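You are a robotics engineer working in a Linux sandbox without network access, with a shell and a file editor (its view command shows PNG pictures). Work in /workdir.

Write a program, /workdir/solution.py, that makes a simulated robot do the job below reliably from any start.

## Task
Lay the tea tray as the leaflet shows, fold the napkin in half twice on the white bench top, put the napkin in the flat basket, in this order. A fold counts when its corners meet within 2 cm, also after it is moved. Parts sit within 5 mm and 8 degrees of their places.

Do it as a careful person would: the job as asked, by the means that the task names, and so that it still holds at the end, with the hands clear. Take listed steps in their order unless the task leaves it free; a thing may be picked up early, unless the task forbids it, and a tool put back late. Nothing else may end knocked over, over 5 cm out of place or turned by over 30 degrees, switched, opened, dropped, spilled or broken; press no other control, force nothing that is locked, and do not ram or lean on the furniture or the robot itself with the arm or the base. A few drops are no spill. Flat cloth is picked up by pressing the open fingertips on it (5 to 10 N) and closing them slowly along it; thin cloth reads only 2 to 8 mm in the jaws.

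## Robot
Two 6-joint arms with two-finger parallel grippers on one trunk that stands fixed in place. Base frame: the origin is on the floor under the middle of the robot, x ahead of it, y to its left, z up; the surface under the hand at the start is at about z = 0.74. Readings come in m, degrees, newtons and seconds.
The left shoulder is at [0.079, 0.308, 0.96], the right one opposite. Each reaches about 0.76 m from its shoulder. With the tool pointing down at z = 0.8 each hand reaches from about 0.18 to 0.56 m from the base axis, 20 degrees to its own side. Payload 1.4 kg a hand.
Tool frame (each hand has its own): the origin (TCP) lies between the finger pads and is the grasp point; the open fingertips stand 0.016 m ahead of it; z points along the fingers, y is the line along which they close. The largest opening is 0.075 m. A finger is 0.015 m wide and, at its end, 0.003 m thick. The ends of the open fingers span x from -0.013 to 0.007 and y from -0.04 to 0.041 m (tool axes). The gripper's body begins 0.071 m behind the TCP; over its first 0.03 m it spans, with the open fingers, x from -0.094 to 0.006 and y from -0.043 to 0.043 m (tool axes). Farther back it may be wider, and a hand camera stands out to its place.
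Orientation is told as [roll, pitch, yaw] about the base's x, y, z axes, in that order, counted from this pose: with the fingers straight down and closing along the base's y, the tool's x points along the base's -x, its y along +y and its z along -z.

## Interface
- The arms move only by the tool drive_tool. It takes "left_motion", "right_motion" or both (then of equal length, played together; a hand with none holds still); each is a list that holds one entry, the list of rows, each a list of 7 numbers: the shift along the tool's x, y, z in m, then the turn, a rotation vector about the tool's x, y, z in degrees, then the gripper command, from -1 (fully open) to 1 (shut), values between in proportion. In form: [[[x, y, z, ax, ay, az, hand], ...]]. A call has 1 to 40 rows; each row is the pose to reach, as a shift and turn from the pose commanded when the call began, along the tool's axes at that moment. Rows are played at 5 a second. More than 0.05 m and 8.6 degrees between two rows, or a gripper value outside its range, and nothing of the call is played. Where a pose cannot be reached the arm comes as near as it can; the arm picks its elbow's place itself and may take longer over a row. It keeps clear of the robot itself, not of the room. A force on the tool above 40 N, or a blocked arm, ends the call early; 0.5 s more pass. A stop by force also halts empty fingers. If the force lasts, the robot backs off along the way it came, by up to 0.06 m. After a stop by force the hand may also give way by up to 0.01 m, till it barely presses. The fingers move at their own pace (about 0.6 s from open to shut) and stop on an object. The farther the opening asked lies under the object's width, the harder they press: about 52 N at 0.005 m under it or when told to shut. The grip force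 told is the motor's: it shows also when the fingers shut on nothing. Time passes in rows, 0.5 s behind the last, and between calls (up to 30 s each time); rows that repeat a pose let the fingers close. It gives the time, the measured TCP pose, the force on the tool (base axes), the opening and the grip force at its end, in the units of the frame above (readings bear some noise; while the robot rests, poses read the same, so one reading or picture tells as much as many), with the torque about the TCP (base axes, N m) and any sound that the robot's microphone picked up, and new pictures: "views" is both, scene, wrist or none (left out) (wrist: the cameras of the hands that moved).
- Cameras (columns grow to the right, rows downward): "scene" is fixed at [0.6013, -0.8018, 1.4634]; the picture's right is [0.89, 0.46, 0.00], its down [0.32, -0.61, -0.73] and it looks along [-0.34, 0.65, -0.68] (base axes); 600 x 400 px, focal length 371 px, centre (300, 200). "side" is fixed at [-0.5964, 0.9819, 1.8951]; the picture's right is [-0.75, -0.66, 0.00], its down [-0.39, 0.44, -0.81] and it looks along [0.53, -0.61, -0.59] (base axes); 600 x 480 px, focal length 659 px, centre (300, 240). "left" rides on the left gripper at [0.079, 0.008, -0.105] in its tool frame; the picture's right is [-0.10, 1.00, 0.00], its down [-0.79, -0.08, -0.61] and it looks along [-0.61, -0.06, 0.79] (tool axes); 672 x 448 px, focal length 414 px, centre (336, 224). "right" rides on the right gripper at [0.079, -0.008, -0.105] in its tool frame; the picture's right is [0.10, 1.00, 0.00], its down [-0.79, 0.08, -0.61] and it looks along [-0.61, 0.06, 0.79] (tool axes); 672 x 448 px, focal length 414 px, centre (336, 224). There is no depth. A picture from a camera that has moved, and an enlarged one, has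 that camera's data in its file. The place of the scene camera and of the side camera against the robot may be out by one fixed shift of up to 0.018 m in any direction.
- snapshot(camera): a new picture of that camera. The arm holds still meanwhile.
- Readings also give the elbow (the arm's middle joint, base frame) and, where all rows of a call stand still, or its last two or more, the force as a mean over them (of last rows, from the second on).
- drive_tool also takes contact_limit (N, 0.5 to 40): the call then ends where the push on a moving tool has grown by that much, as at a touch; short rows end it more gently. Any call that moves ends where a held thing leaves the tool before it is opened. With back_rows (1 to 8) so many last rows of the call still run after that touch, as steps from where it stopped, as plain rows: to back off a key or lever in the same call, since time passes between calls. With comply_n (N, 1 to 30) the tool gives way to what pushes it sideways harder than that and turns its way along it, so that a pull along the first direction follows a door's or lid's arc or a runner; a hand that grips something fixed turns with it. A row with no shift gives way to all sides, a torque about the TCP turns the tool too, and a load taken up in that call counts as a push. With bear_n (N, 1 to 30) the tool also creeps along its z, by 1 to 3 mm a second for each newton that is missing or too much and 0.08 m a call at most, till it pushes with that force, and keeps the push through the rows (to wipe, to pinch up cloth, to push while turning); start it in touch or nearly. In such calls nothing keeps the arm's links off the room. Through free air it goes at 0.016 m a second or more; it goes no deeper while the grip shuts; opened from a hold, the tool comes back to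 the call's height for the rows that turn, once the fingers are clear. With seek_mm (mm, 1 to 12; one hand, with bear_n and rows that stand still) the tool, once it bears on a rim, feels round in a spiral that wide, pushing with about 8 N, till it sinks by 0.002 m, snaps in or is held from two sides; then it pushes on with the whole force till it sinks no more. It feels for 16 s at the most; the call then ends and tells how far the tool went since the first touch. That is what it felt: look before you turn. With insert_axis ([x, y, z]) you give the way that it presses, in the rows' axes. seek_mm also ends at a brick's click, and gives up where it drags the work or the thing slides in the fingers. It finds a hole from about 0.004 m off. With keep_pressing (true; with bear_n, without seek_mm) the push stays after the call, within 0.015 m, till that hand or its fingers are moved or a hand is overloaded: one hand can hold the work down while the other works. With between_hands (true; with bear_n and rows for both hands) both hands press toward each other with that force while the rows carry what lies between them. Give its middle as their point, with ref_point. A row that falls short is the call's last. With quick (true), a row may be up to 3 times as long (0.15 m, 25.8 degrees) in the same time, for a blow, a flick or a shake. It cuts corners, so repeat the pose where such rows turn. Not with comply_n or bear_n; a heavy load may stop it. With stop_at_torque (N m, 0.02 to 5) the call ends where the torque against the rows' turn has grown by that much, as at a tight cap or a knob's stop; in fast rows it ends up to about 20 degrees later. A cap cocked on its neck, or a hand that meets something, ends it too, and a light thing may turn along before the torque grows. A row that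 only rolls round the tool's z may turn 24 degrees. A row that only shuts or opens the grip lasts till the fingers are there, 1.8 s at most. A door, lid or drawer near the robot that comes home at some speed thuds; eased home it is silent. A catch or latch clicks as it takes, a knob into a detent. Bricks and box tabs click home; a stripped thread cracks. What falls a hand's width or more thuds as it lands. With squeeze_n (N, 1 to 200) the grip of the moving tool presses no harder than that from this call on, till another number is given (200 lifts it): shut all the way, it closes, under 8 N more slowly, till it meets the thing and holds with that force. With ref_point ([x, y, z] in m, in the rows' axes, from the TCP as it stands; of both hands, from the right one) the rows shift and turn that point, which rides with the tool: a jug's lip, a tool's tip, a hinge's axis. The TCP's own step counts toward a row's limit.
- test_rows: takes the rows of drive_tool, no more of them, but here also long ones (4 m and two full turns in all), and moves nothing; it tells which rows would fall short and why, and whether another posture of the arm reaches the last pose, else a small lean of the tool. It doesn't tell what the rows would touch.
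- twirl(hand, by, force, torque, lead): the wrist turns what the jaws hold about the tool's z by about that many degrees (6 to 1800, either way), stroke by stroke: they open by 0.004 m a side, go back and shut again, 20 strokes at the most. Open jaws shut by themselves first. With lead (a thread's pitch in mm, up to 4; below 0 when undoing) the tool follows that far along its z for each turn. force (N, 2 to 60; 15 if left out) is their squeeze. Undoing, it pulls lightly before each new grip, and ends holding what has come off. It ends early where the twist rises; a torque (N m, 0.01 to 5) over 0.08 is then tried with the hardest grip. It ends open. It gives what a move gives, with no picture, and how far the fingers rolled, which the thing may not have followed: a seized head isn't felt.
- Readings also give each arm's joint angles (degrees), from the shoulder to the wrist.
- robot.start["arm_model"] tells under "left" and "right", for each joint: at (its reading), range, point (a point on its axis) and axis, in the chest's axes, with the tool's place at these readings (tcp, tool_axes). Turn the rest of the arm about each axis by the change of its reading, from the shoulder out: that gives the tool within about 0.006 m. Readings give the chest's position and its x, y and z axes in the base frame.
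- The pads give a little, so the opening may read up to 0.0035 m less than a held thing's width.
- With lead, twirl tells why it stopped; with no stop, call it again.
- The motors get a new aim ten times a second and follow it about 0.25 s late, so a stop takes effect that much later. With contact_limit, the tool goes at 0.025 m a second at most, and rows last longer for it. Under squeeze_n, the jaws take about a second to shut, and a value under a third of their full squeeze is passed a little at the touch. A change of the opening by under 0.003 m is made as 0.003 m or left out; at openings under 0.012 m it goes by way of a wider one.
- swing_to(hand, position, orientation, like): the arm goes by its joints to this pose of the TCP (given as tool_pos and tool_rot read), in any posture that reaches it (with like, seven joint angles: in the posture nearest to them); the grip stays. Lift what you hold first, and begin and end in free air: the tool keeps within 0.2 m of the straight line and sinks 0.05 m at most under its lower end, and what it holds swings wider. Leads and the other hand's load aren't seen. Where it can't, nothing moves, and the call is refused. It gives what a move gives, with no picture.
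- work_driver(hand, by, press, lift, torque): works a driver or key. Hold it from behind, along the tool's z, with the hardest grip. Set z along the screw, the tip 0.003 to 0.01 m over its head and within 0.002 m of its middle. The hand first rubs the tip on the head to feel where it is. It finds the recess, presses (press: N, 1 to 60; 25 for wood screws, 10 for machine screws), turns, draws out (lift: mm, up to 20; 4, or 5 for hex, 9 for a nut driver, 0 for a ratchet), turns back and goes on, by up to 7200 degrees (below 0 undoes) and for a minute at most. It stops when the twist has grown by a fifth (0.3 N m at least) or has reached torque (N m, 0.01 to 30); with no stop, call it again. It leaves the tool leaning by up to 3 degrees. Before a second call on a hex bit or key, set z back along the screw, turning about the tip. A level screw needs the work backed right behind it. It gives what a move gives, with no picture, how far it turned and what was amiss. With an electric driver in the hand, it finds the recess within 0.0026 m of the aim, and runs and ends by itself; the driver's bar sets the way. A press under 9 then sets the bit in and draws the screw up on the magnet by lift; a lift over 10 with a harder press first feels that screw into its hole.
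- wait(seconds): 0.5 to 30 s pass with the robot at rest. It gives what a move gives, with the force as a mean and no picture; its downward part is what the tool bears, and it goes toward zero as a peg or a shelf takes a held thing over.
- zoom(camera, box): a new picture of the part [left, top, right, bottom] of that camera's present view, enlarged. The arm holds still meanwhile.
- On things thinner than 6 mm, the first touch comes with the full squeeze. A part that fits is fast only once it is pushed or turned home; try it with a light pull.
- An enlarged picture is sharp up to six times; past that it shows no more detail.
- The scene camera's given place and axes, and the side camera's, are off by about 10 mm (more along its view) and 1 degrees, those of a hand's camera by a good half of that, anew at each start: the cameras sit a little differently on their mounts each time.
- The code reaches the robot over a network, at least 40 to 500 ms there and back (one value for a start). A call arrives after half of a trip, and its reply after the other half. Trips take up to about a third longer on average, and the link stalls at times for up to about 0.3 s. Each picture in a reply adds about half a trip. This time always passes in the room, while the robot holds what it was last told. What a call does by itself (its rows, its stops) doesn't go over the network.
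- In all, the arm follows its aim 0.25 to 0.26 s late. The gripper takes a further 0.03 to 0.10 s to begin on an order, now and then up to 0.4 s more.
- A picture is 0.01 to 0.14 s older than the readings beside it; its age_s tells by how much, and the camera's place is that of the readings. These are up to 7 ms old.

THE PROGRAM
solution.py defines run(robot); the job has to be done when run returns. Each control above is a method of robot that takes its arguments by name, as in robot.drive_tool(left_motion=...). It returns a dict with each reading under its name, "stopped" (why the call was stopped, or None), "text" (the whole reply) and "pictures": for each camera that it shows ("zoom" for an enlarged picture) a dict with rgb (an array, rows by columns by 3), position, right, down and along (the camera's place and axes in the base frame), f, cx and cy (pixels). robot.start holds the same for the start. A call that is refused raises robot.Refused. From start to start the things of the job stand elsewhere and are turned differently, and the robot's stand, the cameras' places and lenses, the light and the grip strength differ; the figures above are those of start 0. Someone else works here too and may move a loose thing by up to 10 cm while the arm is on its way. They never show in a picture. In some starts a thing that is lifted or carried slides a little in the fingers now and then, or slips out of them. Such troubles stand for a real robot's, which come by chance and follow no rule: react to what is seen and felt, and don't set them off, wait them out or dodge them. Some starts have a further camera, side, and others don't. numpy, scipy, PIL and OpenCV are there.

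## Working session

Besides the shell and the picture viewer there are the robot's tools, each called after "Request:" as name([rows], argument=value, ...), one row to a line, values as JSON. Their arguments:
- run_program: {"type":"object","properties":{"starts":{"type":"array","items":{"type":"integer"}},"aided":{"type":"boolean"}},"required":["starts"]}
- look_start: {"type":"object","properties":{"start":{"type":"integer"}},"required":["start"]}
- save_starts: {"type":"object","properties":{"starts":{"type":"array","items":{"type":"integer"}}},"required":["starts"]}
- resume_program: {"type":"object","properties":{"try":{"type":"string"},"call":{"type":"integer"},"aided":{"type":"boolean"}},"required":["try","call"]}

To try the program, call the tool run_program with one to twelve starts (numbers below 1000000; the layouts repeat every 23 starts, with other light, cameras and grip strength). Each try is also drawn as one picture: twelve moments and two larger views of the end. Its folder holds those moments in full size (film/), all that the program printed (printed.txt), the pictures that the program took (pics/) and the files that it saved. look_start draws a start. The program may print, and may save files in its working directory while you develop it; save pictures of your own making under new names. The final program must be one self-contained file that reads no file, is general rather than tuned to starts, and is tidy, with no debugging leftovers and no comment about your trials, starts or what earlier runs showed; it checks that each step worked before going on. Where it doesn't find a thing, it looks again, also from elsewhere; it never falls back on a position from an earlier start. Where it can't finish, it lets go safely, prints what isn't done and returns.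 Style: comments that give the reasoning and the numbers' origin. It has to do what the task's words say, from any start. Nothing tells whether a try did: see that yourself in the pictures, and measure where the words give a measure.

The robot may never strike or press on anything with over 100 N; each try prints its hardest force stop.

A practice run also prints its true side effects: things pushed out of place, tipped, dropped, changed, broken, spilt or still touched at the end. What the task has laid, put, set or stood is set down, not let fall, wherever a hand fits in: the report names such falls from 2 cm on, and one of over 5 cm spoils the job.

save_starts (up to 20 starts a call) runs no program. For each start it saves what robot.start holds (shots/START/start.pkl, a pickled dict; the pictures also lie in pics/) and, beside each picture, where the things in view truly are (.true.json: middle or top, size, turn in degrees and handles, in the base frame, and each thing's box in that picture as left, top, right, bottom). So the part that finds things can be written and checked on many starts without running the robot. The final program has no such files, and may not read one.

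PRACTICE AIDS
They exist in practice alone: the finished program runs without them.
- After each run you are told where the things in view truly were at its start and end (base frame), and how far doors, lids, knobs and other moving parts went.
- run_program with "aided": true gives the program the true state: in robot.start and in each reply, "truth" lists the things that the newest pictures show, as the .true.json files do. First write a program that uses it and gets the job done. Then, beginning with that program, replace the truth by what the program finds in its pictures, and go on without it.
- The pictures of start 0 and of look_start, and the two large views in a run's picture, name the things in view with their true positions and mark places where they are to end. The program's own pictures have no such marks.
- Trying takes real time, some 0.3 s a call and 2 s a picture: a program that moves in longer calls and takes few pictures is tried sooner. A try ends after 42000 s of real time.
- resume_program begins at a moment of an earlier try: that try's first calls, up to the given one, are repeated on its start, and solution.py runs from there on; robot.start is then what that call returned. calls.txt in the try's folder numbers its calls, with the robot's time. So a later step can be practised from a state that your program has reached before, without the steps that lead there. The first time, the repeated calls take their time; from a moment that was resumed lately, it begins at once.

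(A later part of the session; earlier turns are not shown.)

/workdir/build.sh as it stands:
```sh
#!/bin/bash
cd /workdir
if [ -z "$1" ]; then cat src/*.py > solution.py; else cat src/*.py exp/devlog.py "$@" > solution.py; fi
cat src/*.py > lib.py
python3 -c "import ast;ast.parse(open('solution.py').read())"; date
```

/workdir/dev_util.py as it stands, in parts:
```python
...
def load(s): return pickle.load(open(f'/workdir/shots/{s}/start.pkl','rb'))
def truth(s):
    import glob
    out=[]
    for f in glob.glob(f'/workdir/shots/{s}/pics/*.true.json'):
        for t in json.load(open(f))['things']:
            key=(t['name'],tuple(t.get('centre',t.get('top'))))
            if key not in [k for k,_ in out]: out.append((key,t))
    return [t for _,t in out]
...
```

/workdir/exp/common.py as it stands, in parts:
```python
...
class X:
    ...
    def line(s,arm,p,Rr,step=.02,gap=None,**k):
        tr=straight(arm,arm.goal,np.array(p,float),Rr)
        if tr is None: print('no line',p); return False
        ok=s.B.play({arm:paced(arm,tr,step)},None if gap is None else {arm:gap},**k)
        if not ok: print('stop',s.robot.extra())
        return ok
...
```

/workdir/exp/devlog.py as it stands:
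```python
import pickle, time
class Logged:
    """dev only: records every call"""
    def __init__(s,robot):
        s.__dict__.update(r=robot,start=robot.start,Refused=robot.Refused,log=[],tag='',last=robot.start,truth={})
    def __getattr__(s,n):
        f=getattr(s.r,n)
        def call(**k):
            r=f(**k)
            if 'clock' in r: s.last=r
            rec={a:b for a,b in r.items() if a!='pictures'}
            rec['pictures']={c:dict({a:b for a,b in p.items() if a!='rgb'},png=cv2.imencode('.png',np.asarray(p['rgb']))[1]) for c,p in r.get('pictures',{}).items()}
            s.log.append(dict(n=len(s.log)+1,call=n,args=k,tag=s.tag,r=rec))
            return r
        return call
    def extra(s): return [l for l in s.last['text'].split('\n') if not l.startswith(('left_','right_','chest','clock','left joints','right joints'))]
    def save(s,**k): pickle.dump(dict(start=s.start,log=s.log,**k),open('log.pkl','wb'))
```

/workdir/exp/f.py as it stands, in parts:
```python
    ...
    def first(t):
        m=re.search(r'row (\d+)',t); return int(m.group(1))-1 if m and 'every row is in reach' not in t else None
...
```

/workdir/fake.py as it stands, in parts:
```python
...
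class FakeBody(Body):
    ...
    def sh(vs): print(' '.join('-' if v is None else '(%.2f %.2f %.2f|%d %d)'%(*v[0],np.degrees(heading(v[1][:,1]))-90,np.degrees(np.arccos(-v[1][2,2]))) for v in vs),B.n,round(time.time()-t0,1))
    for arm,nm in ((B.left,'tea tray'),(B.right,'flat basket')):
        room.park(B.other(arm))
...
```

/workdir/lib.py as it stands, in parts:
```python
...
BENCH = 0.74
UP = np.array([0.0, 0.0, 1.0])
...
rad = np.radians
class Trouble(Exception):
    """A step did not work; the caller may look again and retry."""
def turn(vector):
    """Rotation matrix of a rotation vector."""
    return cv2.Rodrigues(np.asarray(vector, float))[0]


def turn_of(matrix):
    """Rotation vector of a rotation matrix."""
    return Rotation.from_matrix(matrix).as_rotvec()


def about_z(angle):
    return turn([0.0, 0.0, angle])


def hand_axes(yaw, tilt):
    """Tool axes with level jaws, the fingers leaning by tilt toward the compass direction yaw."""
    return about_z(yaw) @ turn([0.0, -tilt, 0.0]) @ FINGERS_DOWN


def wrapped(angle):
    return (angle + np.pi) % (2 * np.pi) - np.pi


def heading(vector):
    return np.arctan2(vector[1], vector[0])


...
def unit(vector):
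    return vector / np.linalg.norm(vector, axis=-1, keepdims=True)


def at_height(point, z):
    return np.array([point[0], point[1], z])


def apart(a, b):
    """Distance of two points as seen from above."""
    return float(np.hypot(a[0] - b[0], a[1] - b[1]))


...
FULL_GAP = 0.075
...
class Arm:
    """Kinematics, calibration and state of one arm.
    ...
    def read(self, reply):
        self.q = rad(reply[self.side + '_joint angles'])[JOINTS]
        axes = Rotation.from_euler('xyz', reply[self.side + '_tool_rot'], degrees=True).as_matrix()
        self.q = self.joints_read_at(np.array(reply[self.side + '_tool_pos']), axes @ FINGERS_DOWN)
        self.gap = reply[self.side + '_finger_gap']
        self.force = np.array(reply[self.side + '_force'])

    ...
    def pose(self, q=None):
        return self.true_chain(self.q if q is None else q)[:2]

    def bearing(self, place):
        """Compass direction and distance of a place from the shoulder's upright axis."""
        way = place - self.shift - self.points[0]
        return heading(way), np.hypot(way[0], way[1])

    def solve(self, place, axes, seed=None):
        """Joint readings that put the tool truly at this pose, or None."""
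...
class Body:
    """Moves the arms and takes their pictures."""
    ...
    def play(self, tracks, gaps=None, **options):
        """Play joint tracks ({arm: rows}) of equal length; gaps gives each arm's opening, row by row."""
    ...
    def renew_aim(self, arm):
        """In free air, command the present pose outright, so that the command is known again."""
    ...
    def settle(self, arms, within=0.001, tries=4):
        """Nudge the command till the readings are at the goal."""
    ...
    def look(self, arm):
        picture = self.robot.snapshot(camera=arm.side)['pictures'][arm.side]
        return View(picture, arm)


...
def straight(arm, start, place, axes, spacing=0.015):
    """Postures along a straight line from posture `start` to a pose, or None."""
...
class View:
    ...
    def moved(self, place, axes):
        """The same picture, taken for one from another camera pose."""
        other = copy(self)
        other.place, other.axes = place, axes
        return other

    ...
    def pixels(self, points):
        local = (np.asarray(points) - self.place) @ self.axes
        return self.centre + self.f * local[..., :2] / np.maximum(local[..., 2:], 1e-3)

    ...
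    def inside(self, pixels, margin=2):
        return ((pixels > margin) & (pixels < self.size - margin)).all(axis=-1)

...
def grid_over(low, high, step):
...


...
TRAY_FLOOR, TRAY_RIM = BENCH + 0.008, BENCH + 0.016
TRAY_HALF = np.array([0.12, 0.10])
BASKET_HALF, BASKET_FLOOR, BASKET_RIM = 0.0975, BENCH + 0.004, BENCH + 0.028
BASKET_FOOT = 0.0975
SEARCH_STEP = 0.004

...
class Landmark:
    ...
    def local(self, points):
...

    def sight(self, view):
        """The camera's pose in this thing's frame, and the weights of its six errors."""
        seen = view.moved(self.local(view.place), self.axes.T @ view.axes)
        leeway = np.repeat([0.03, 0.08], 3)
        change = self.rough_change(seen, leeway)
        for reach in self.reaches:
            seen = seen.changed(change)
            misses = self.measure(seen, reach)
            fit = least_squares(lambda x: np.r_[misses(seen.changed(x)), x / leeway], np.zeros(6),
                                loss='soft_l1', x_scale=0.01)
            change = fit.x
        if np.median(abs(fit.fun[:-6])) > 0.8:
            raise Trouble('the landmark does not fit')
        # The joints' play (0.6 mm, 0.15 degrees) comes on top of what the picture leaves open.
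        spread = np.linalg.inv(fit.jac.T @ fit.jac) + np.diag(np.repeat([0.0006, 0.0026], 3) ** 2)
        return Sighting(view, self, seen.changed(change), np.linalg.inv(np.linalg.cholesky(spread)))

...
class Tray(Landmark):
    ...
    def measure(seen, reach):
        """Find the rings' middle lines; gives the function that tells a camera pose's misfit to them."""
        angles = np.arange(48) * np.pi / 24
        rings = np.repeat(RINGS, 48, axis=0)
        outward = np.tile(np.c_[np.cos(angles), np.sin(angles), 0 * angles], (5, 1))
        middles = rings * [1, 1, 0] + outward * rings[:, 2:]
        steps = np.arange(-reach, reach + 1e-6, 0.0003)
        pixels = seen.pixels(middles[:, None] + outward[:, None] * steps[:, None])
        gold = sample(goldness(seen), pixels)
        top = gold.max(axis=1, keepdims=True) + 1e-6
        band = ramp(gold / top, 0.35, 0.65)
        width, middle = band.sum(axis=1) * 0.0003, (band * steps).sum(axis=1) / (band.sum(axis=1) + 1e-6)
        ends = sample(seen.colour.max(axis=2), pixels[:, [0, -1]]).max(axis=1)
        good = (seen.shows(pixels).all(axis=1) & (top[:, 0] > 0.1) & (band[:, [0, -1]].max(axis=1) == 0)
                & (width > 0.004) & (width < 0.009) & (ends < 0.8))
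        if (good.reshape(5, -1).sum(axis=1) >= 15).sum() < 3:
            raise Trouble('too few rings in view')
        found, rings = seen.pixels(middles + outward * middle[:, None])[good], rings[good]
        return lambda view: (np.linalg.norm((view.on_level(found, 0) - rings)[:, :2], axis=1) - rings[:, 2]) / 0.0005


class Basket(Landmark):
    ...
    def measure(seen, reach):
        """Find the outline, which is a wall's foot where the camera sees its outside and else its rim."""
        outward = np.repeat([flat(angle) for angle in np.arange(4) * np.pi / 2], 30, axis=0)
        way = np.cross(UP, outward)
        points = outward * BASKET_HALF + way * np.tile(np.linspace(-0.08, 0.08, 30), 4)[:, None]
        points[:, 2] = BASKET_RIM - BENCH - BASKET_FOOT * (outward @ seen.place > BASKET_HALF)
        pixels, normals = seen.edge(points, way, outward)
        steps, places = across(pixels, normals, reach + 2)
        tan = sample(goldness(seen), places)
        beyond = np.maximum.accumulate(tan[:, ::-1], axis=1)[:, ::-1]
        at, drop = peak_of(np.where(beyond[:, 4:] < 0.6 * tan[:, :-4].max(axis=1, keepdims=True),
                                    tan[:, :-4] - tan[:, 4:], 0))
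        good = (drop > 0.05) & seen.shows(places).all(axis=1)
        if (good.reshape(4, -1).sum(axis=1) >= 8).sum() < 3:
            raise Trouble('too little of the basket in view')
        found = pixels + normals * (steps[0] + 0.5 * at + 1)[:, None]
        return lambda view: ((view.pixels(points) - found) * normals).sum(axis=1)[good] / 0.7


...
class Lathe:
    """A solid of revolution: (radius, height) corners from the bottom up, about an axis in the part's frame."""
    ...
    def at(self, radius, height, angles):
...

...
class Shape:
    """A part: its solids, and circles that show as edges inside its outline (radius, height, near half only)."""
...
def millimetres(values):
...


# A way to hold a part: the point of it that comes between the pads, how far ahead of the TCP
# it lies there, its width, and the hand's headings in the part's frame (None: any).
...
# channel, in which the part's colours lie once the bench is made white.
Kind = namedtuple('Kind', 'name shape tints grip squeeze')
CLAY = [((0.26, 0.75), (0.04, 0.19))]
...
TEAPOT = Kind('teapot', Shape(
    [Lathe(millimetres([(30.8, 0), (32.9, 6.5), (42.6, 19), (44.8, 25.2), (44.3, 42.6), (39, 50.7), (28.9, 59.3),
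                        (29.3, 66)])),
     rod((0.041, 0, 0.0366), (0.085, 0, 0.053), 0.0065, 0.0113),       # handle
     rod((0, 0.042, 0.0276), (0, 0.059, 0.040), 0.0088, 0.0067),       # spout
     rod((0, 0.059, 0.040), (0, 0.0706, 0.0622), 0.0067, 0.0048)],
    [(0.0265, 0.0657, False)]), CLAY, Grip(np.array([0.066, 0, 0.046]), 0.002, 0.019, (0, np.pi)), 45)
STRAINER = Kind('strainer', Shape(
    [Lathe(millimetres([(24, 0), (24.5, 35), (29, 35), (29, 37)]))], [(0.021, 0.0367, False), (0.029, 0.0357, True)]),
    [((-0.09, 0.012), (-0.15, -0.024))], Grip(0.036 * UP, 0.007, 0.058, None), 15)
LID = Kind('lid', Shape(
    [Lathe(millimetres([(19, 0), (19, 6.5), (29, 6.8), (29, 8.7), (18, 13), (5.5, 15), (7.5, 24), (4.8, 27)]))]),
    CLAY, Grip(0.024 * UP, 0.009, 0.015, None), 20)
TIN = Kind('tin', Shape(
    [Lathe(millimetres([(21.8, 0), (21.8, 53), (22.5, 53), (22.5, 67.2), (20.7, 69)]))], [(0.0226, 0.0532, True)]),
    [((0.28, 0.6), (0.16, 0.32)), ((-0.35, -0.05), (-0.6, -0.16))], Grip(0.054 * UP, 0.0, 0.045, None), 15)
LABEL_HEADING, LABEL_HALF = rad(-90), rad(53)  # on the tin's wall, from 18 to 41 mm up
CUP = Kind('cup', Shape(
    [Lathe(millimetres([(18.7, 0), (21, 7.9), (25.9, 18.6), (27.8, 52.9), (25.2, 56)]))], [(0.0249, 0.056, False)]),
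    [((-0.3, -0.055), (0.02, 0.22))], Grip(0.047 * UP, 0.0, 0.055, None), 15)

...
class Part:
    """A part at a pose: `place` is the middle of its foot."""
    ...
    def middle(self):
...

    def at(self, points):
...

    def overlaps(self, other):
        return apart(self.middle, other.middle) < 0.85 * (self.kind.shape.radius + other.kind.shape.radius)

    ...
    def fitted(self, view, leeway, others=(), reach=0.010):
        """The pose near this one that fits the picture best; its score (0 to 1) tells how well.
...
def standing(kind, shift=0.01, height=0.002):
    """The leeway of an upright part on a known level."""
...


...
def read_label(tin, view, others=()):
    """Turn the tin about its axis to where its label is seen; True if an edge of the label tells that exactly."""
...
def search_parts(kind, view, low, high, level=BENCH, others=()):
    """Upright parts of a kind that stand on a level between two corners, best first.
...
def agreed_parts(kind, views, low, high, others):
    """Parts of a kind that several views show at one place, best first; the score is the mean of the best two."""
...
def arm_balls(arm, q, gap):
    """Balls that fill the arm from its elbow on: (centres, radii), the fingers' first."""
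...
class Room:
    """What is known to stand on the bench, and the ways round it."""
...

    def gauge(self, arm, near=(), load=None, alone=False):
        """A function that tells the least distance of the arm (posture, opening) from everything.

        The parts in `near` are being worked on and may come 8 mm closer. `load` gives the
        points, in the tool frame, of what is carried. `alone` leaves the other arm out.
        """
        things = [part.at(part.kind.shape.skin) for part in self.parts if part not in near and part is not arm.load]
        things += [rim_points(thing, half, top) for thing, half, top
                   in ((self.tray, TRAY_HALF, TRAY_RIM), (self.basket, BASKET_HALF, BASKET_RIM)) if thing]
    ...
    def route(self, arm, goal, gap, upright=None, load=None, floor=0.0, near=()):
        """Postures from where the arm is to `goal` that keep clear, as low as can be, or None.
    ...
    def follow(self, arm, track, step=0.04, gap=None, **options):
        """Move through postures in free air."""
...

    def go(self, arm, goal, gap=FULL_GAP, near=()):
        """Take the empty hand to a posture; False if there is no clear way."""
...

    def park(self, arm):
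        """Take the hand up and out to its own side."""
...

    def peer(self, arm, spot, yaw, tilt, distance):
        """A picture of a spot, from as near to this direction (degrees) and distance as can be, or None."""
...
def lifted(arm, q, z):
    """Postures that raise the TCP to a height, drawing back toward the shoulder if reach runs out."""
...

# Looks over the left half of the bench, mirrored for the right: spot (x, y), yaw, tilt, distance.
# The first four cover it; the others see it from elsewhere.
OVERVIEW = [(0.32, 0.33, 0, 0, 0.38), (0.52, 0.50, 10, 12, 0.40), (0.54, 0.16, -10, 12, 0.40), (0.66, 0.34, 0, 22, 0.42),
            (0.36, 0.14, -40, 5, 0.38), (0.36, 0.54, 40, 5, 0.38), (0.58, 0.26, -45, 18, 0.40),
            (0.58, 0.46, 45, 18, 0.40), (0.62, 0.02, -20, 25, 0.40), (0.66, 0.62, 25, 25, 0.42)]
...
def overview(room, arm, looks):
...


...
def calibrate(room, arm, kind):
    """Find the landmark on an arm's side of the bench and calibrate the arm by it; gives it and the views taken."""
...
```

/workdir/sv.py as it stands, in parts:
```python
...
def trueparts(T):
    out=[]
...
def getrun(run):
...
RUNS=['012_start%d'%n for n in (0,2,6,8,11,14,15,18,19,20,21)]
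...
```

```bash
cd /workdir && python3 - <<'E'
s=open('src/35_calibrate.py').read()
s=s.replace("BASKET_FOOT = 0.0975\n","").replace("BASKET_HALF, BASKET_FLOOR, BASKET_RIM = 0.0975,","BASKET_HALF, BASKET_FLOOR, BASKET_RIM = 0.0955,").replace("BASKET_FOOT * (outward","0.004 * (outward")
s=s.replace('''"""Find the outline, which is a wall's foot where the camera sees its outside and else its rim."""''','''"""Find the outline of the overhanging rim; seen from outside, that is its lower edge, 4 mm down."""''')
s=s.replace('''    def sight(self, view):
        """The camera's pose in this thing's frame, and the weights of its six errors."""
        seen = view.moved(self.local(view.place), self.axes.T @ view.axes)
        leeway = np.repeat([0.03, 0.08], 3)
''','''    def sight(self, view, leeway=np.repeat([0.03, 0.08], 3)):
        """The camera's pose in this thing's frame, and the weights of its six errors."""
        seen = view.moved(self.local(view.place), self.axes.T @ view.axes)
''')
s=s.replace('''        if (good.reshape(5, -1).sum(axis=1) >= 15).sum() < 3:
            raise Trouble('too few rings in view')''','''        if good.sum() < 12:
            raise Trouble('too little of the rings in view')''')
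open('src/35_calibrate.py','w').write(s)

s=open('src/45_parts.py').read()
a=s.index('# A way to hold a part'); b=s.index('# Tint:')
s=s[:a]+'''# How a part is held: the height on its axis that comes between the pads, how far ahead
# of the TCP that lies, the part's width there, and the squeeze in newtons.
Grip = namedtuple('Grip', 'height ahead width squeeze')
'''+s[b:]
s=s.replace("'name shape tints grip squeeze'","'name shape tints grip'")
s=s.replace("Grip(np.array([0.066, 0, 0.046]), 0.002, 0.019, (0, np.pi)), 45)","Grip(0.063, 0.0125, 0.058, 35))")
s=s.replace("Grip(0.036 * UP, 0.007, 0.058, None), 15)","Grip(0.036, 0.008, 0.058, 15))")
s=s.replace("Grip(0.024 * UP, 0.009, 0.015, None), 20)","Grip(0.024, 0.009, 0.015, 20))")
s=s.replace("Grip(0.054 * UP, 0.0, 0.045, None), 15)","Grip(0.054, 0.0, 0.045, 15))")
s=s.replace("Grip(0.047 * UP, 0.0, 0.055, None), 15)","Grip(0.047, 0.0, 0.055, 15))")
s=s.replace("LID = Kind(","""# All that shows of the strainer once it hangs in the teapot.
FLANGE = STRAINER._replace(shape=Shape([Lathe(millimetres([(29, 35), (29, 37)]))], [(0.021, 0.0367, False)]))
LID = Kind(""")
s=s.replace('''    def overlaps(self, other):''','''    def become(self, other):
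        self.place, self.axes, self.score = other.place, other.axes, other.score

    def overlaps(self, other):''')
open('src/45_parts.py','w').write(s)

s=open('src/60_survey.py').read()
s+='''

def find_parts(room, views):
    """Find the seven parts, looking again from elsewhere if one is not seen twice over."""
    for looks in (OVERVIEW[4:], OVERVIEW[:4], ()):
        # The teapot comes first, as bits of it look like its lid.
        parts = []
        for kind, count in ((TEAPOT, 1), (TIN, 1), (CUP, 3), (LID, 1), (STRAINER, 1)):
            parts += agreed_parts(kind, views, *WORK_AREA, parts)[:count]
        if len(parts) == 7 and min(part.score for part in parts) > 0.55:
            break
        for arm in room.body.arms:
            room.park(room.body.other(arm))
            views = views + overview(room, arm, looks)
    if len(parts) < 7:
        raise Trouble('not all parts of the tea set are to be seen')
    room.parts, room.unknown = parts, 0.0
    tin = parts[1]
    for view in views:
        if view.inside(view.pixels(tin.middle)):
            seen = tin.fitted(view, standing(TIN), room.others(tin))
            if seen.score > 0.7:
                exact = read_label(seen, view, room.others(tin))
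                tin.axes = seen.axes
                if exact:
                    break


def survey(room):
    """Calibrate both arms and find everything on the bench."""
    room.tray, left_views = calibrate(room, room.body.left, Tray)
    room.basket, right_views = calibrate(room, room.body.right, Basket)
    find_parts(room, left_views + right_views)
'''
s=s.replace("# Looks over the left half","WORK_AREA = (0.19, -0.80), (0.86, 0.74)\n# Looks over the left half")
open('src/60_survey.py','w').write(s)
s=open('src/50_room.py').read()
s=s.replace('''    def gauge(self, arm,''','''    def others(self, part):
        return [other for other in self.parts if other is not part]

    def gauge(self, arm,''')
open('src/50_room.py','w').write(s)
E
cat > src/70_tray.py <<'E'
# ---------------------------------------------------------------- laying the tray

# Where a part belongs: on a ring of the tray, or `rise` above the foot of a `host` part.
# `turned` parts must also face the way the tray does; `drop` is the height at which it is let go.
Seat = namedtuple('Seat', 'ring host rise turned drop')
Hold = namedtuple('Hold', 'cost axes')
Hop = namedtuple('Hop', 'cost arm pick_axes spot put_axes')

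YAWS = rad(np.arange(0, 360, 15))
TILTS = (0, 8, 16, 24, 32, 40, 46, 52)
# Seen at a slant, an error in height shows as one in place; so a part is seated by a steep hand.
STEEP_TILTS = TILTS[:4]
HOVER = 0.065
CARRY_STEP = 0.028
IN_HAND = np.array([0.005, 0.005, 0.005, 0.05, 0.05, 0.05])


def seat_pose(room, part, seat):
    """The part as it is to stand in the end."""
    place = seat.host.place + seat.rise * UP if seat.host else room.tray.ring(seat.ring)
    return Part(part.kind, place, room.tray.axes if seat.turned else about_z(part.yaw))


def grip_place(part, axes):
    return part.at(part.kind.grip.height * UP) - part.kind.grip.ahead * axes[:, 2]


def way_out(axes):
    """The direction in which a hand leaves a part: halfway between straight up and back along the fingers."""
    return unit(UP - axes[:, 2])


def open_for(part, margin=0.012):
    return min(FULL_GAP, part.kind.grip.width + 2 * margin)


def holds(room, arm, part, pose, tilts, gap, near=()):
    """The ways in which an arm can hold a part at a pose, by tilt and by yaw in the part's frame."""
    kept = room.parts
    room.parts = room.others(part) + [pose]
    clearance = room.gauge(arm, [pose, *near], alone=True)
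    room.parts = kept
    found = {}
    for tilt, (index, yaw) in product(tilts, enumerate(YAWS)):
        axes = hand_axes(pose.yaw + yaw, rad(tilt))
        place = grip_place(pose, axes)
        there = arm.solve(place, axes)
        before = None if there is None else arm.solve(place + HOVER * way_out(axes), axes, there)
        if before is None:
            continue
        space = min(clearance(q, gap) for q in (there, (there + before) / 2, before))
        if space > 0.003:
            slack = min(np.minimum(q - arm.low, arm.high - q).min() for q in (there, before))
            found[tilt, index] = Hold(tilt / 30 + 150 * max(0, 0.016 - space) + 8 * max(0, 0.25 - slack)
                                      + 0.15 * abs(there[5]), axes)
    return found


def best_hop(room, arm, part, picks, spot, tilts, turned, near=()):
    """The best way to take the part to a spot with one of these holds, or None."""
    puts = holds(room, arm, part, spot, sorted({tilt for tilt, _ in picks} & set(tilts)), open_for(part, 0.005), near)
    hops = [Hop(pick.cost + put.cost + 0.1 * abs(turn_of(put.axes @ pick.axes.T)[2]), arm, pick.axes, spot, put.axes)
            for (tilt, yaw), pick in picks.items() for (put_tilt, put_yaw), put in puts.items()
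            if tilt == put_tilt and (yaw == put_yaw or not turned)]
    return min(hops, key=lambda hop: hop.cost, default=None)


def free_spots(room, part, arm):
    """Places on the bench where a part can wait for the left hand, the handiest first."""
    spots = np.c_[grid_over([0.29, -0.16], [0.54, 0.6], 0.03).reshape(-1, 2), np.full(9 * 26, BENCH)]
    space = np.min([np.linalg.norm((spots - other.place)[:, :2], axis=1) - other.kind.shape.radius
                    for other in room.others(part)]
                   + [(abs(thing.local(spots)[:, :2]) - half).max(axis=1)
                      for thing, half in ((room.tray, TRAY_HALF), (room.basket, BASKET_HALF))], axis=0) - part.kind.shape.radius
    carry = np.linalg.norm(spots - part.place, axis=1)
    reach = np.array([[one.bearing(spot)[1] for one in (room.body.left, arm)] for spot in spots])
    cost = carry + 6 * np.maximum(reach - [0.42, 0.52], 0).sum(axis=1) + 10 * np.maximum(0.08 - space, 0)
    return [spots[i] for i in np.argsort(cost) if space[i] > 0.03 and carry[i] > 0.05]


def plan_hop(room, part, seat):
    """The next move of a part: to its seat if one hold serves for that, else to a spot on the way."""
    picks = {arm: holds(room, arm, part, part, TILTS, open_for(part), hosts(room, seat)) for arm in room.body.arms}
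    goal = seat_pose(room, part, seat)
    hops = [best_hop(room, arm, part, picks[arm], goal, STEEP_TILTS, seat.turned, hosts(room, seat)) for arm in picks]
    hops = [hop for hop in hops if hop]
    if hops and min(hop.cost for hop in hops) < 4.5:
        return min(hops, key=lambda hop: hop.cost), True
    for arm in sorted(picks, key=lambda arm: min((hold.cost for hold in picks[arm].values()), default=np.inf)):
        for place in free_spots(room, part, arm)[:24:4] if picks[arm] else ():
            hop = best_hop(room, arm, part, picks[arm], Part(part.kind, place, about_z(part.yaw)), TILTS, False)
            if hop:
                return hop, False
    if hops:
        return hops[0], True
    raise Trouble(f'no hand can get hold of the {part.kind.name}')


def hosts(room, seat):
    """The parts that something in this seat rests on."""
    return [part for part in room.parts if seat.host and part.kind in (TEAPOT, STRAINER)
            and apart(part.place, seat.host.place) < 0.01]


def glide(room, arm, place, axes, step=0.015, **options):
    """Move the hand in a straight line."""
    track = straight(arm, arm.goal, place, axes)
    if track is None:
        raise Trouble(f'the {arm.side} arm does not reach that far')
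    room.follow(arm, track, step, **options)


def set_jaws(room, arm, gap, **options):
    room.body.play({arm: [arm.goal] * 2}, {arm: gap}, **options)


def find_again(room, part):
    """Look for a part that is not where it was: round that place first, then all over the bench."""
    arm = min(room.body.arms, key=lambda arm: arm.bearing(part.place)[1])
    others, spot = room.others(part), at_height(part.place, BENCH)
    room.unknown, views = 0.08, []
    try:
        for arms, looks in (([arm], None), (room.body.arms, OVERVIEW[:4]), (room.body.arms, OVERVIEW[4:])):
            for arm in arms:
                room.park(room.body.other(arm))
                ahead = np.degrees(arm.bearing(spot)[0])
                views += overview(room, arm, looks) if looks else filter(None, (
                    room.peer(arm, spot, ahead + swing, 5, 0.34) for swing in (0, 45, -45)))
            found = agreed_parts(part.kind, views, *WORK_AREA, others)
            if found and found[0].score > 0.55:
                on_tray = (abs(room.tray.local(found[0].place)[:2]) < TRAY_HALF).all()
                part.become(found[0])
                part.place[2] = TRAY_FLOOR if on_tray else BENCH
                return
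    finally:
        room.unknown = 0.0
    raise Trouble(f'the {part.kind.name} is not to be seen')


def look_at(room, arm, part, shift, height):
    """Correct a standing part's place by a fresh picture; False if it is not about there."""
    view, others = room.body.look(arm), room.others(part)
    seen = part.fitted(view, standing(part.kind, shift, height), others, reach=shift)
    if seen.score < 0.7:
        found = search_parts(part.kind, view, part.place - 0.045, part.place + 0.045, part.place[2], others)
        seen = max(found + [seen], key=lambda one: one.score)
        seen.axes = part.axes if part.kind is TIN else seen.axes
    trace('look', part.kind.name, round(seen.score, 2), ((seen.place - part.place) * 1e3).round(1))
    if seen.score < 0.5:
        return False
    if part.kind is TIN:
        read_label(seen, view, others)
    part.become(seen)
    return True


def pick_up(room, part, hop):
    """Take a part and lift it a little; False if it turns out to stand elsewhere."""
    arm, axes, gap, planned = hop.arm, hop.pick_axes, open_for(part), part.place
    room.park(room.body.other(arm))
    hover = arm.solve(grip_place(part, axes) + HOVER * way_out(axes), axes)
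    if hover is None or not room.go(arm, hover, gap, [part]):
        raise Trouble(f'no clear way to the {part.kind.name}')
    if not look_at(room, arm, part, 0.012, 0.004):
        find_again(room, part)
        return False
    if apart(part.place, planned) > 0.025:
        return False
    glide(room, arm, grip_place(part, axes) + 0.035 * way_out(axes), axes)
    room.body.settle([arm], 0.0015, 2)
    if not look_at(room, arm, part, 0.006, 0.003):
        raise Trouble(f'the {part.kind.name} has gone')
    glide(room, arm, grip_place(part, axes), axes, 0.008, contact_limit=14)
    room.body.settle([arm], 0.0012, 2)
    set_jaws(room, arm, 0.0, squeeze_n=part.kind.grip.squeeze)
    place, axes = arm.pose()
    trace('grip', part.kind.name, arm.gap, ((place - grip_place(part, axes)) * 1e3).round(1))
    # The jaws have drawn the part to their middle.
    part.place = part.place + axes[:, 1] * (axes[:, 1] @ (place - grip_place(part, axes)))
    arm.load, arm.held = part, ((part.place - place) @ axes, axes.T @ part.axes)
    check_grip(arm)
    place, axes = arm.pose(arm.goal)
    glide(room, arm, place + 0.028 * unit(UP + 0.3 * way_out(axes)), axes, 0.012)
    return True


def check_grip(arm):
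    """The pads give by up to 3.5 mm, so the opening reads that much under the width."""
    if not -0.007 < arm.gap - arm.load.kind.grip.width < 0.003:
        raise Trouble(f'the {arm.load.kind.name} is not in the fingers')


def carried(arm, q=None):
    place, axes = arm.pose(q)
    return Part(arm.load.kind, place + axes @ arm.held[0], axes @ arm.held[1])


def look_at_load(room, arm):
    """Measure how the part sits in the fingers, as it may have slid; gives the picture."""
    check_grip(arm)
    view, expected = room.body.look(arm), carried(arm)
    leeway = IN_HAND * [1, 1, 1, 1, 1, 1 if expected.kind is TEAPOT else 0.02]
    seen = expected.fitted(view, leeway, reach=0.004)
    if seen.score < 0.75:
        seen = max(seen, expected.fitted(view, 3 * leeway, reach=0.012), key=lambda one: one.score)
    trace('load', round(seen.score, 2), ((seen.place - expected.place) * 1e3).round(1),
          np.degrees(turn_of(seen.axes @ expected.axes.T)).round(1))
    if seen.score > 0.45:
        if seen.kind is TIN:
            read_label(seen, view)
        place, axes = arm.pose(view.q)
        arm.held = (seen.place - place) @ axes, axes.T @ seen.axes
    arm.load.become(carried(arm))
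    return view


def hand_for(arm, place, axes, yaw=None):
    """The tool pose, near these axes, that has the held part upright at a place (and facing `yaw`)."""
    lean = np.cross(axes @ arm.held[1][:, 2], UP)
    axes = turn(lean) @ axes
    if yaw is not None:
        axes = about_z(wrapped(yaw - heading(axes @ arm.held[1][:, 0]))) @ axes
    return place - axes @ arm.held[0], axes


def seat_in(room, view, part, seat):
    """Where this picture shows the seat, which takes the arm's remaining error out."""
    if seat.host:
        host = Part(FLANGE, seat.host.place) if seat.host.kind is STRAINER else seat.host
        seen = host.fitted(view, standing(host.kind, 0.005, 0.0015), [part], reach=0.005)
        trace('host', round(seen.score, 2), ((seen.place - host.place) * 1e3).round(1))
        if seen.score < 0.3:
            raise Trouble(f'the {host.kind.name} is not where it was')
        return seen.place + seat.rise * UP
    seen = room.tray.sight(view, np.array([0.005, 0.005, 0.0015, 0.005, 0.005, 0.008])).seen
    place = view.place + view.axes @ seen.axes.T @ (room.tray.local(room.tray.ring(seat.ring)) - seen.place)
    trace('ring', ((place - room.tray.ring(seat.ring)) * 1e3).round(1))
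    return place


def put_down(room, part, hop, seat):
    """Carry the held part low over the bench to a spot, or to its seat, and set it down there."""
    arm, place, axes = hop.arm, hop.spot.place, hop.put_axes
    yaw = hop.spot.yaw if seat and seat.turned else None
    # What goes into the teapot waits over its mouth, whatever it reaches down by.
    hover = part.kind.grip.height + 0.01 if seat and seat.host else 0.028
    hover = min(hover, 0.02) if part.kind is LID and seat else hover
    look_at_load(room, arm)
    goal = arm.solve(*hand_for(arm, place + hover * UP, axes, yaw))
    skin = arm.held[0] + part.kind.shape.skin[::3] @ arm.held[1].T
    track = None if goal is None else room.route(arm, goal, arm.gap, arm.held[1][:, 2], skin)
    if not track:
        raise Trouble(f'no clear way for the {part.kind.name}')
    room.follow(arm, track, CARRY_STEP)
    for height in (hover - 0.008 if seat.host else 0.012, None) if seat else (None,):
        room.body.settle([arm], 0.0008, 3)
        view = look_at_load(room, arm)
        if seat:
            place = seat_in(room, view, part, seat)
        if height:
            glide(room, arm, *hand_for(arm, place + height * UP, axes, yaw))
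    trace('before', ((carried(arm).place - place) * 1e3).round(1))
    if apart(carried(arm).place, place) > 0.0008:
        glide(room, arm, *hand_for(arm, at_height(place, carried(arm).place[2]), axes, yaw))
        room.body.settle([arm], 0.0008, 2)
    glide(room, arm, *hand_for(arm, place + (seat.drop if seat else 0.0) * UP, axes, yaw), 0.005, contact_limit=14)
    trace('down', ((carried(arm).place - place) * 1e3).round(1), arm.force)
    release(room, arm)
    part.become(Part(part.kind, at_height(part.place, hop.spot.place[2]), about_z(part.yaw)))


def release(room, arm):
    """Open the fingers a little and draw them off the part."""
    part, (place, axes) = arm.load, arm.pose(arm.goal)
    part.become(carried(arm))
    set_jaws(room, arm, open_for(part, 0.005))
    arm.load = None
    glide(room, arm, place + HOVER * way_out(axes), axes)


def sits_right(room, arm, part, seat, strict):
    """Check a part in its seat by a picture from where the hand has drawn back to."""
    view = room.body.look(arm)
    goal = seat_in(room, view, part, seat)
    shown = Part(FLANGE if part.kind is STRAINER else part.kind, goal, part.axes)
    leeway = np.array([0.005, 0.005, 0.001, 0.04, 0.04, 0.1 if part.kind is TEAPOT else 1e-3])
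    seen = shown.fitted(view, leeway, [] if seat.host else room.others(part), reach=0.005)
    if part.kind is TIN:
        read_label(seen, view, room.others(part))
    off, lean = apart(seen.place, goal), np.degrees(np.arccos(min(1.0, seen.axes[2, 2])))
    askew = abs(np.degrees(wrapped(seen.yaw - room.tray.yaw))) * seat.turned
    trace('CHECK', part.kind.name, round(seen.score, 2), ((seen.place - goal) * 1e3).round(1), round(lean, 1), round(askew, 1))
    if seen.score < 0.4:
        raise Trouble(f'the {part.kind.name} is not in its place')
    part.become(Part(part.kind, seat_pose(room, part, seat).place + seen.place - goal, about_z(seen.yaw)))
    return max(off / 0.005, lean / 8, askew / 8) < (0.6 if strict else 0.9)


def back_off(room):
    """After trouble: set down what is still held, where it is, and draw both hands up."""
    for arm in room.body.arms:
        room.body.renew_aim(arm)
        if arm.load:
            part = arm.load
            part.become(carried(arm))
            if arm.gap > 0.5 * part.kind.grip.width:
                place, axes = arm.pose()
                try:
                    glide(room, arm, place - (part.place[2] - BENCH) * UP, axes, 0.005, contact_limit=8)
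                except Trouble:
                    pass
            release(room, arm)
        room.follow(arm, lifted(arm, arm.goal, BENCH + 0.13) or [arm.goal], 0.02)


def bring(room, part, seat):
    """Move a part to its seat, hop by hop, till a picture shows it sitting right."""
    seatings = 0
    for _ in range(8):
        try:
            hop, final = plan_hop(room, part, seat)
            trace('HOP', part.kind.name, hop.arm.side, final, round(hop.cost, 1), hop.spot.place.round(3),
                  [(int(np.degrees(heading(a[:, 1]))) - 90, int(np.degrees(np.arccos(-a[2, 2])) + .5)) for a in (hop.pick_axes, hop.put_axes)])
            if pick_up(room, part, hop):
                put_down(room, part, hop, seat if final else None)
                seatings += final
                if final and sits_right(room, hop.arm, part, seat, seatings < 3):
                    return
        except Trouble as trouble:
            print(f'Trying again: {trouble}.')
            back_off(room)
            find_again(room, part)
    raise Trouble(f'the {part.kind.name} could not be put in its place')


def lay_tray(room):
    """The leaflet's steps: teapot, strainer, lid, tin, and the three cups."""
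    teapot, tin, *cups, lid, strainer = room.parts
    bring(room, teapot, Seat(0, None, 0, True, 0.0))
    # The flange (35 mm up) rests on the neck (66 mm); the fingertips reach 8 mm below it.
    bring(room, strainer, Seat(0, teapot, 0.031, False, 0.009))
    # The lid's rim (6.5 mm up) rests on the flange's top (37 mm).
    bring(room, lid, Seat(0, strainer, 0.0305, False, 0.0))
    bring(room, tin, Seat(1, None, 0, True, 0.0))
    cups.sort(key=lambda cup: apart(cup.place, room.tray.place))
    for cup, ring in zip(cups, (3, 2, 4)):
        bring(room, cup, Seat(ring, None, 0, False, 0.0))
E
cat > src/05_dev.py <<'E'
E
rm src/05_dev.py
cat >> exp/devlog.py <<'E'
LOG=[None]
def trace(*a):
    r=LOG[0]; print(len(r.log) if r else '',*[np.array2string(x,precision=3,suppress_small=True,separator=',').replace(' ','') if isinstance(x,np.ndarray) else x for x in a],file=TRACE)
    if r and a[0] in('HOP',): r.tag=a[1]
import sys,io
TRACE=sys.stdout
E
cat > t17.py <<'E'
from fake import *
from sv import trueparts
import lib,sys
lib.trace=lambda *a: None
def show(h): return '%s%s %.1f'%(h.arm.side[0].upper(),[(int(wrapped(heading(a[:,1])-np.pi/2)*57.3),int(np.degrees(np.arccos(-a[2,2]))+.5)) for a in (h.pick_axes,h.put_axes)],h.cost)
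def one(n):
    B=FakeBody(load(n)); room=Room(B); TT=truth(n); T={t['name']:t for t in TT}; t0=time.time(); out=[]
    room.tray=Tray(*T['tea tray']['centre'][:2],rad(T['tea tray']['yaw'])); room.basket=Basket(*T['flat basket']['centre'][:2],rad(T['flat basket']['yaw']))
    room.parts=sorted(trueparts(TT),key=lambda p:[TEAPOT,TIN,CUP,LID,STRAINER].index(p.kind)); room.unknown=0
    def bring(room,part,seat):
        o=part.kind.name[:3]
        for _ in range(4):
            try: hop,final=plan_hop(room,part,seat)
            except Trouble as e: o+=' !!'+str(e); part.become(seat_pose(room,part,seat)); break
            arm=hop.arm; o+=' '+(show(hop).replace(' ','') if V else arm.side[0].upper()+'%.1f'%hop.cost); room.park(B.other(arm)); axes=hop.pick_axes
            if not room.go(arm,arm.solve(grip_place(part,axes)+HOVER*way_out(axes),axes),open_for(part),[part]): o+='!!go'
            place=grip_place(part,axes); arm.load,arm.held=part,((part.place-place)@axes,axes.T@part.axes); arm.jaws=arm.gap=part.kind.grip.width
            arm.goal=arm.solve(place+0.028*unit(UP+.3*way_out(axes)),axes)
            hover = part.kind.grip.height + 0.01 if final and seat.host else 0.028
            hover = min(hover, 0.02) if part.kind is LID and final else hover
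            goal=arm.solve(*hand_for(arm,hop.spot.place+hover*UP,hop.put_axes)); skin=arm.held[0]+part.kind.shape.skin[::3]@arm.held[1].T
            tr=room.route(arm,goal,arm.gap,arm.held[1][:,2],skin)
            o+='!!route' if not tr else '^%d'%(max(carried(arm,q).place[2]-BENCH for q in tr)*1e3)
            p,a=hand_for(arm,hop.spot.place,hop.put_axes); arm.goal=arm.solve(p,a); part.become(carried(arm,arm.goal)); arm.load=None; arm.goal=arm.solve(p+HOVER*way_out(a),a)
            if final: break
        else: o+='!!loop'
        out.append(o)
    lib.bring=bring; lay_tray(room)
    return f'{n} '+' | '.join(out)+' %ds'%(time.time()-t0)
V=len(sys.argv)>1
from multiprocessing import Pool
for o in Pool(2).imap(one,list(map(int,sys.argv[1:])) or range(23)): print(o)
E
./build.sh exp/g.py; OMP_NUM_THREADS=1 python3 t17.py
```

```text
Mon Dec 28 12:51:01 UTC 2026
0 tea L2.3^35 | str R1.1^27 L0.6^84 | lid R1.1^68 L1.1^89 | tin L1.1^68 | cup L1.6^87 | cup R0.5^28 L0.7^88 | cup R2.2^35 24s
1 tea L3.2^47 | str R2.1^87 L0.7^84 | lid R1.1^28 L1.1^89 | tin L1.1^35 | cup L2.2^112 | cup R2.1^28 L0.6^88 | cup R2.2^35 22s
2 tea L2.0^35 | str R1.1^28 L0.7^84 | lid R1.3^28 L1.1^89 | tin !!no hand can get hold of the tin | cup L3.2^27 L0.5^48 | cup R2.1^28 L0.7^88 | cup R3.0^27 L0.5^35 23s
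3 tea L1.0^35 | str R2.8^27 L0.6^88 | lid R1.3^28 L1.1^89 | tin L0.7^68 | cup L0.6^112 | cup R2.1^28 L0.7^112 | cup R2.7^27 L0.5^35 25s
4 tea L2.4^35 | str R2.1^27 L0.6^88 | lid R1.1^28 L1.1^89 | tin L0.8^36 | cup L3.6^27 L0.5^48 | cup R2.1^28 L0.7^112 | cup R1.6^35 22s
5 tea L2.4^35 | str R0.6^28 L0.7^88 | lid R4.3^27 L1.1^89 | tin L1.1^35 | cup L2.6^27 L0.5^48 | cup R2.1^28 L0.7^88 | cup R1.6^35 21s
6 tea L1.2^47 | str R1.4^47 L0.7^84 | lid L3.5^27 L1.1^89 | tin L1.0^35 | cup L1.5^35 | cup R2.1^27 L0.6^35 | cup R0.5^27 L0.6^67 21s
7 tea L3.0^87 | str R1.6^47 L0.6^84 | lid R1.3^28 L1.1^89 | tin L1.4^35 | cup L0.5^112 | cup R2.1^27 L0.6^87 | cup R1.7^35 22s
8 tea L1.2^35 | str R1.6^87 L0.7^85 | lid R1.1^48 L1.1^89 | tin L2.2^35 | cup L0.5^48 | cup R0.6^28 L0.7^88 | cup R0.6^28 L0.6^35 20s
9 tea L3.0^35 | str R2.3^87 | lid R2.4^89 | tin L0.6^35 | cup R2.6^27 L0.5^112 | cup R2.0^28 L0.5^112 | cup R2.7^27 L0.5^112 20s
10 tea L1.0^35 | str R0.5^28 L0.7^84 | lid R2.4^27 L1.1^89 | tin L3.6^27 L1.1^35 | cup L0.6^112 | cup R1.0^27 L0.6^113 | cup R2.6^27 L0.5^36 22s
11 tea L1.2^48 | str R1.5^87 L0.7^84 | lid R1.0^28 L1.1^89 | tin L4.1^36 | cup L2.6^27 L0.5^35 | cup R3.2^27 L0.6^35 | cup R1.1^28 L0.9^88 20s
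12 tea L3.0^35 | str R0.7^28 L0.6^88 | lid R1.5^27 L1.1^89 | tin L3.4^36 | cup L0.8^112 | cup R1.6^27 L0.7^87 | cup R2.7^27 L0.5^35 22s
13 tea L1.1^35 | str R1.6^28 L0.7^84 | lid R1.1^47 L1.1^89 | tin L0.9^67 | cup L0.9^112 | cup R0.6^28 L0.6^113 | cup R3.2^27 L0.5^36 21s
14 tea L1.3^35 | str R2.7^27 L0.6^88 | lid R2.5^28 L1.1^89 | tin L2.6^35 | cup L0.5^48 | cup R0.6^28 L0.7^88 | cup R1.7^47 21s
15 tea L1.1^35 | str R0.6^47 L0.7^84 | lid R4.2^27 L1.1^89 | tin L3.2^27 L1.1^35 | cup L0.5^48 | cup R1.0^27 L0.6^88 | cup R2.1^27 L0.5^35 23s
16 tea L1.0^35 | str R0.5^48 L0.6^84 | lid R2.4^87 L1.1^89 | tin L1.0^68 | cup L0.5^112 | cup R1.5^28 L0.7^88 | cup R1.5^35 22s
17 tea L2.3^35 | str R2.6^27 L0.6^87 | lid R4.8^27 L1.0^89 | tin L2.7^87 | cup L2.1^87 | cup R2.2^112 | cup R2.2^35 19s
18 tea L2.2^35 | str R1.6^87 L0.7^84 | lid !!no hand can get hold of the lid | tin L0.7^88 | cup L2.6^27 L0.5^35 | cup R2.2^112 | cup R3.2^27 L0.5^36 19s
19 tea L2.1^35 | str R3.6^27 L0.6^87 | lid R5.0^27 L1.1^89 | tin !!no hand can get hold of the tin | cup L0.7^48 | cup R0.7^28 L0.7^88 | cup R2.1^35 18s
20 tea L2.3^35 | str R2.5^84 | lid R3.7^28 L1.0^89 | tin L0.7^35 | cup L2.2^112 | cup R2.1^112 | cup R0.7^35 17s
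21 tea L2.4^35 | str R1.6^27 L0.6^88 | lid R1.1^48 L1.1^89 | tin L0.6^87 | cup L1.0^112 | cup R2.1^27 L0.7^88 | cup R2.2^35 22s
22 tea L2.4^47 | str R1.6^27 L0.6^85 | lid R4.3^27 L1.1^89 | tin L1.0^36 | cup L2.6^27 L0.5^48 | cup R2.6^27 L0.7^87 | cup R1.1^35 23s
```

```bash
cd /workdir && cat > t18.py <<'E'
from sv import *
for run in RUNS:
    L,arms,es,mk=getrun(run); print(run[9:],*[(a.points[1]*1e3).round() for a in arms.values()],*[(a.shift*1e3).round() for a in arms.values()],*[np.degrees(a.offset[3:]).round(1) for a in arms.values()])
a=Arm(load(2),'left'); print(np.degrees(a.low),np.degrees(a.high))
for z in (.764,.794):
  for tilt in (46,52,58,64,70,76,82):
    R=hand_axes(0,rad(tilt)); r=max(x for x in np.arange(.6,.85,.002) if a.solve(np.array([x,.3,z]),R) is not None); q=a.solve(np.array([r,.3,z]),R); c,rr=arm_balls(a,q,.05); print(z,tilt,round(r,3),'low',((c[:,2]-rr).min()-BENCH).round(3))
E
python3 t18.py
```

```text
0 [ 78. 308. 960.] [  79. -294.  960.] [-12.   1.   3.] [-5. -3.  2.] [-2.8  0.2  2.4] [-1.  -0.5  2.3]
2 [ 76. 312. 960.] [  78. -309.  960.] [-10.  -2.   3.] [3. 0. 4.] [-2.3  0.1 -2.3] [ 0.7  1.3 -0.6]
6 [ 80. 300. 960.] [  79. -307.  960.] [-3.  8.  2.] [1. 1. 6.] [-0.8 -2.   2.3] [-1.8 -0.7 -4.5]
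8 [ 79. 293. 960.] [  78. -309.  960.] [-9.  2.  4.] [ 9. -7.  3.] [-2.1 -0.3  1.7] [ 0.5 -1.   2.2]
11 [ 75. 313. 960.] [  77. -310.  960.] [ 1. -3.  3.] [10.  0.  4.] [ 0.1  0.4 -1.9] [ 2.8 -0.3 -1.7]
14 [ 78. 310. 960.] [  76. -312.  960.] [-1. -6.  2.] [30. -2. -4.] [-0.3  1.9 -0.7] [ 7.6  0.4 -5.1]
15 [ 75. 313. 960.] [  78. -309.  960.] [-16.  -3.   4.] [13.  1. -0.] [-3.8  1.   0.2] [4.2 2.8 2.8]
18 [ 74. 286. 960.] [  73. -315.  960.] [23. -7. -3.] [13. -1. -2.] [5.6 2.9 2.6] [3.2 0.2 1.4]
19 [ 78. 310. 960.] [  76. -312.  960.] [2. 4. 2.] [ 5. -0.  4.] [ 0.5 -1.5 -0.3] [ 1.1  0.2 -1.5]
20 [ 74. 285. 960.] [  80. -298.  960.] [-9. -2.  4.] [1. 2. 1.] [-2.2  1.   1.7] [0.5 1.2 0.2]
21 [ 79. 293. 960.] [  76. -311.  960.] [-10.   2.   3.] [-5. -1.  4.] [-2.4 -0.3  2.2] [-1.1  0.2 -1.6]
[-145.5  -85.5   19.   -85.5    4.5 -115.5] [170.5 115.5 172.5  85.5 175.5 115.5]
0.764 46 0.738 low 0.009
0.764 52 0.756 low 0.01
0.764 58 0.774 low -0.005
0.764 64 0.788 low -0.02
0.764 70 0.8 low -0.034
0.764 76 0.808 low -0.048
0.764 82 0.812 low -0.061
0.794 46 0.736 low 0.039
0.794 52 0.756 low 0.04
0.794 58 0.776 low 0.025
0.794 64 0.792 low 0.01
0.794 70 0.804 low -0.004
0.794 76 0.814 low -0.018
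0.794 82 0.818 low -0.031
```

```bash
cd /workdir && ls runs/012_start0 && head -c 600 runs/012_start0/calls.txt; python3 - <<'E'
s=open('src/70_tray.py').read()
s=s.replace("TILTS = (0, 8, 16, 24, 32, 40, 46, 52)","TILTS = (0, 8, 16, 24, 32, 40, 46, 52, 58, 64)")
open('src/70_tray.py','w').write(s)
s=open('src/45_parts.py').read()
s=s.replace("Grip(0.054, 0.0, 0.045, 15)","Grip(0.056, 0.004, 0.045, 15)")
open('src/45_parts.py','w').write(s)
s=open('exp/devlog.py').read()
s=s.replace("TRACE=sys.stdout","TRACE=open('trace.txt','w',buffering=1)")
s+='''
def save_room(robot,room):
    robot.save(cal={a.side:(a.offset,a.shift,a.mount,a.mount_axes) for a in room.body.arms},marks=[t and (*t.place[:2],t.yaw) for t in (room.tray,room.basket)])
'''
open('exp/devlog.py','w').write(s)
E
cat > exp/g.py <<'E'
def run(robot):
    robot=LOG[0]=Logged(robot); B=Body(robot); room=Room(B)
    try:
        for a in B.arms: B.renew_aim(a)
        robot.tag='survey'; survey(room)
        lay_tray(room)
        for a in B.arms: room.park(a)
    except Trouble as e: print('GAVE UP',e)
    finally: save_room(robot,room)
E
./build.sh exp/g.py; OMP_NUM_THREADS=1 python3 t17.py 2 19
```

```text
calls.txt
film
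film.png
log.pkl
pics
printed.txt
solution.py
1 0.9 s swing_to
2 1.9 s swing_to
3 5.2 s drive_tool
4 6.7 s drive_tool
5 7.0 s snapshot
6 9.4 s drive_tool
7 9.7 s snapshot
8 12.4 s drive_tool
9 12.7 s snapshot
10 15.0 s drive_tool
11 15.3 s snapshot
12 24.1 s drive_tool
13 24.4 s snapshot
14 27.7 s drive_tool
15 28.1 s snapshot
16 33.6 s drive_tool
17 33.9 s snapshot
18 38.6 s drive_tool
19 38.9 s snapshot
20 42.6 s drive_tool
21 42.9 s snapshot
22 48.1 s drive_tool
23 48.4 s snapshot
24 55.4 s drive_tool
25 55.7 s snapshot
26 63.4 s drive_tool
27 66.2 s drive_tool
28 66.4 s snapshot
29 68.8 s drive_tool
30 69.1 s snapshot
31 71.8 s drive_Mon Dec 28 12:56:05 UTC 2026
2 tea L[(105,0),(18,0)]2.0^35 | str R[(21,8),(36,8)]1.1^28 L[(-39,0),(21,0)]0.7^84 | lid R[(95,0),(50,0)]1.3^28 L[(-55,0),(20,0)]1.1^89 | tin L[(-1,58),(-1,58)]4.3^27 L[(29,0),(-27,0)]0.7^35 | cup L[(15,40),(-15,40)]3.2^27 L[(-15,0),(15,0)]0.5^48 | cup R[(6,24),(36,24)]2.1^28 L[(-39,0),(51,0)]0.7^88 | cup R[(-7,32),(38,32)]3.0^27 L[(-52,0),(-52,0)]0.5^35 31s
19 tea L[(93,0),(0,0)]2.1^35 | str R[(7,40),(37,40)]3.6^27 L[(-38,0),(-8,0)]0.6^87 | lid R[(6,52),(36,52)]5.0^27 L[(-39,0),(-24,0)]1.1^89 | tin L[(-13,58),(-13,58)]4.3^27 L[(-58,0),(-30,0)]0.6^35 | cup L[(-50,0),(-35,0)]0.7^48 | cup R[(78,0),(48,0)]0.7^28 L[(-57,0),(48,0)]0.7^88 | cup R[(-2,24),(58,24)]2.1^35 25s
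```

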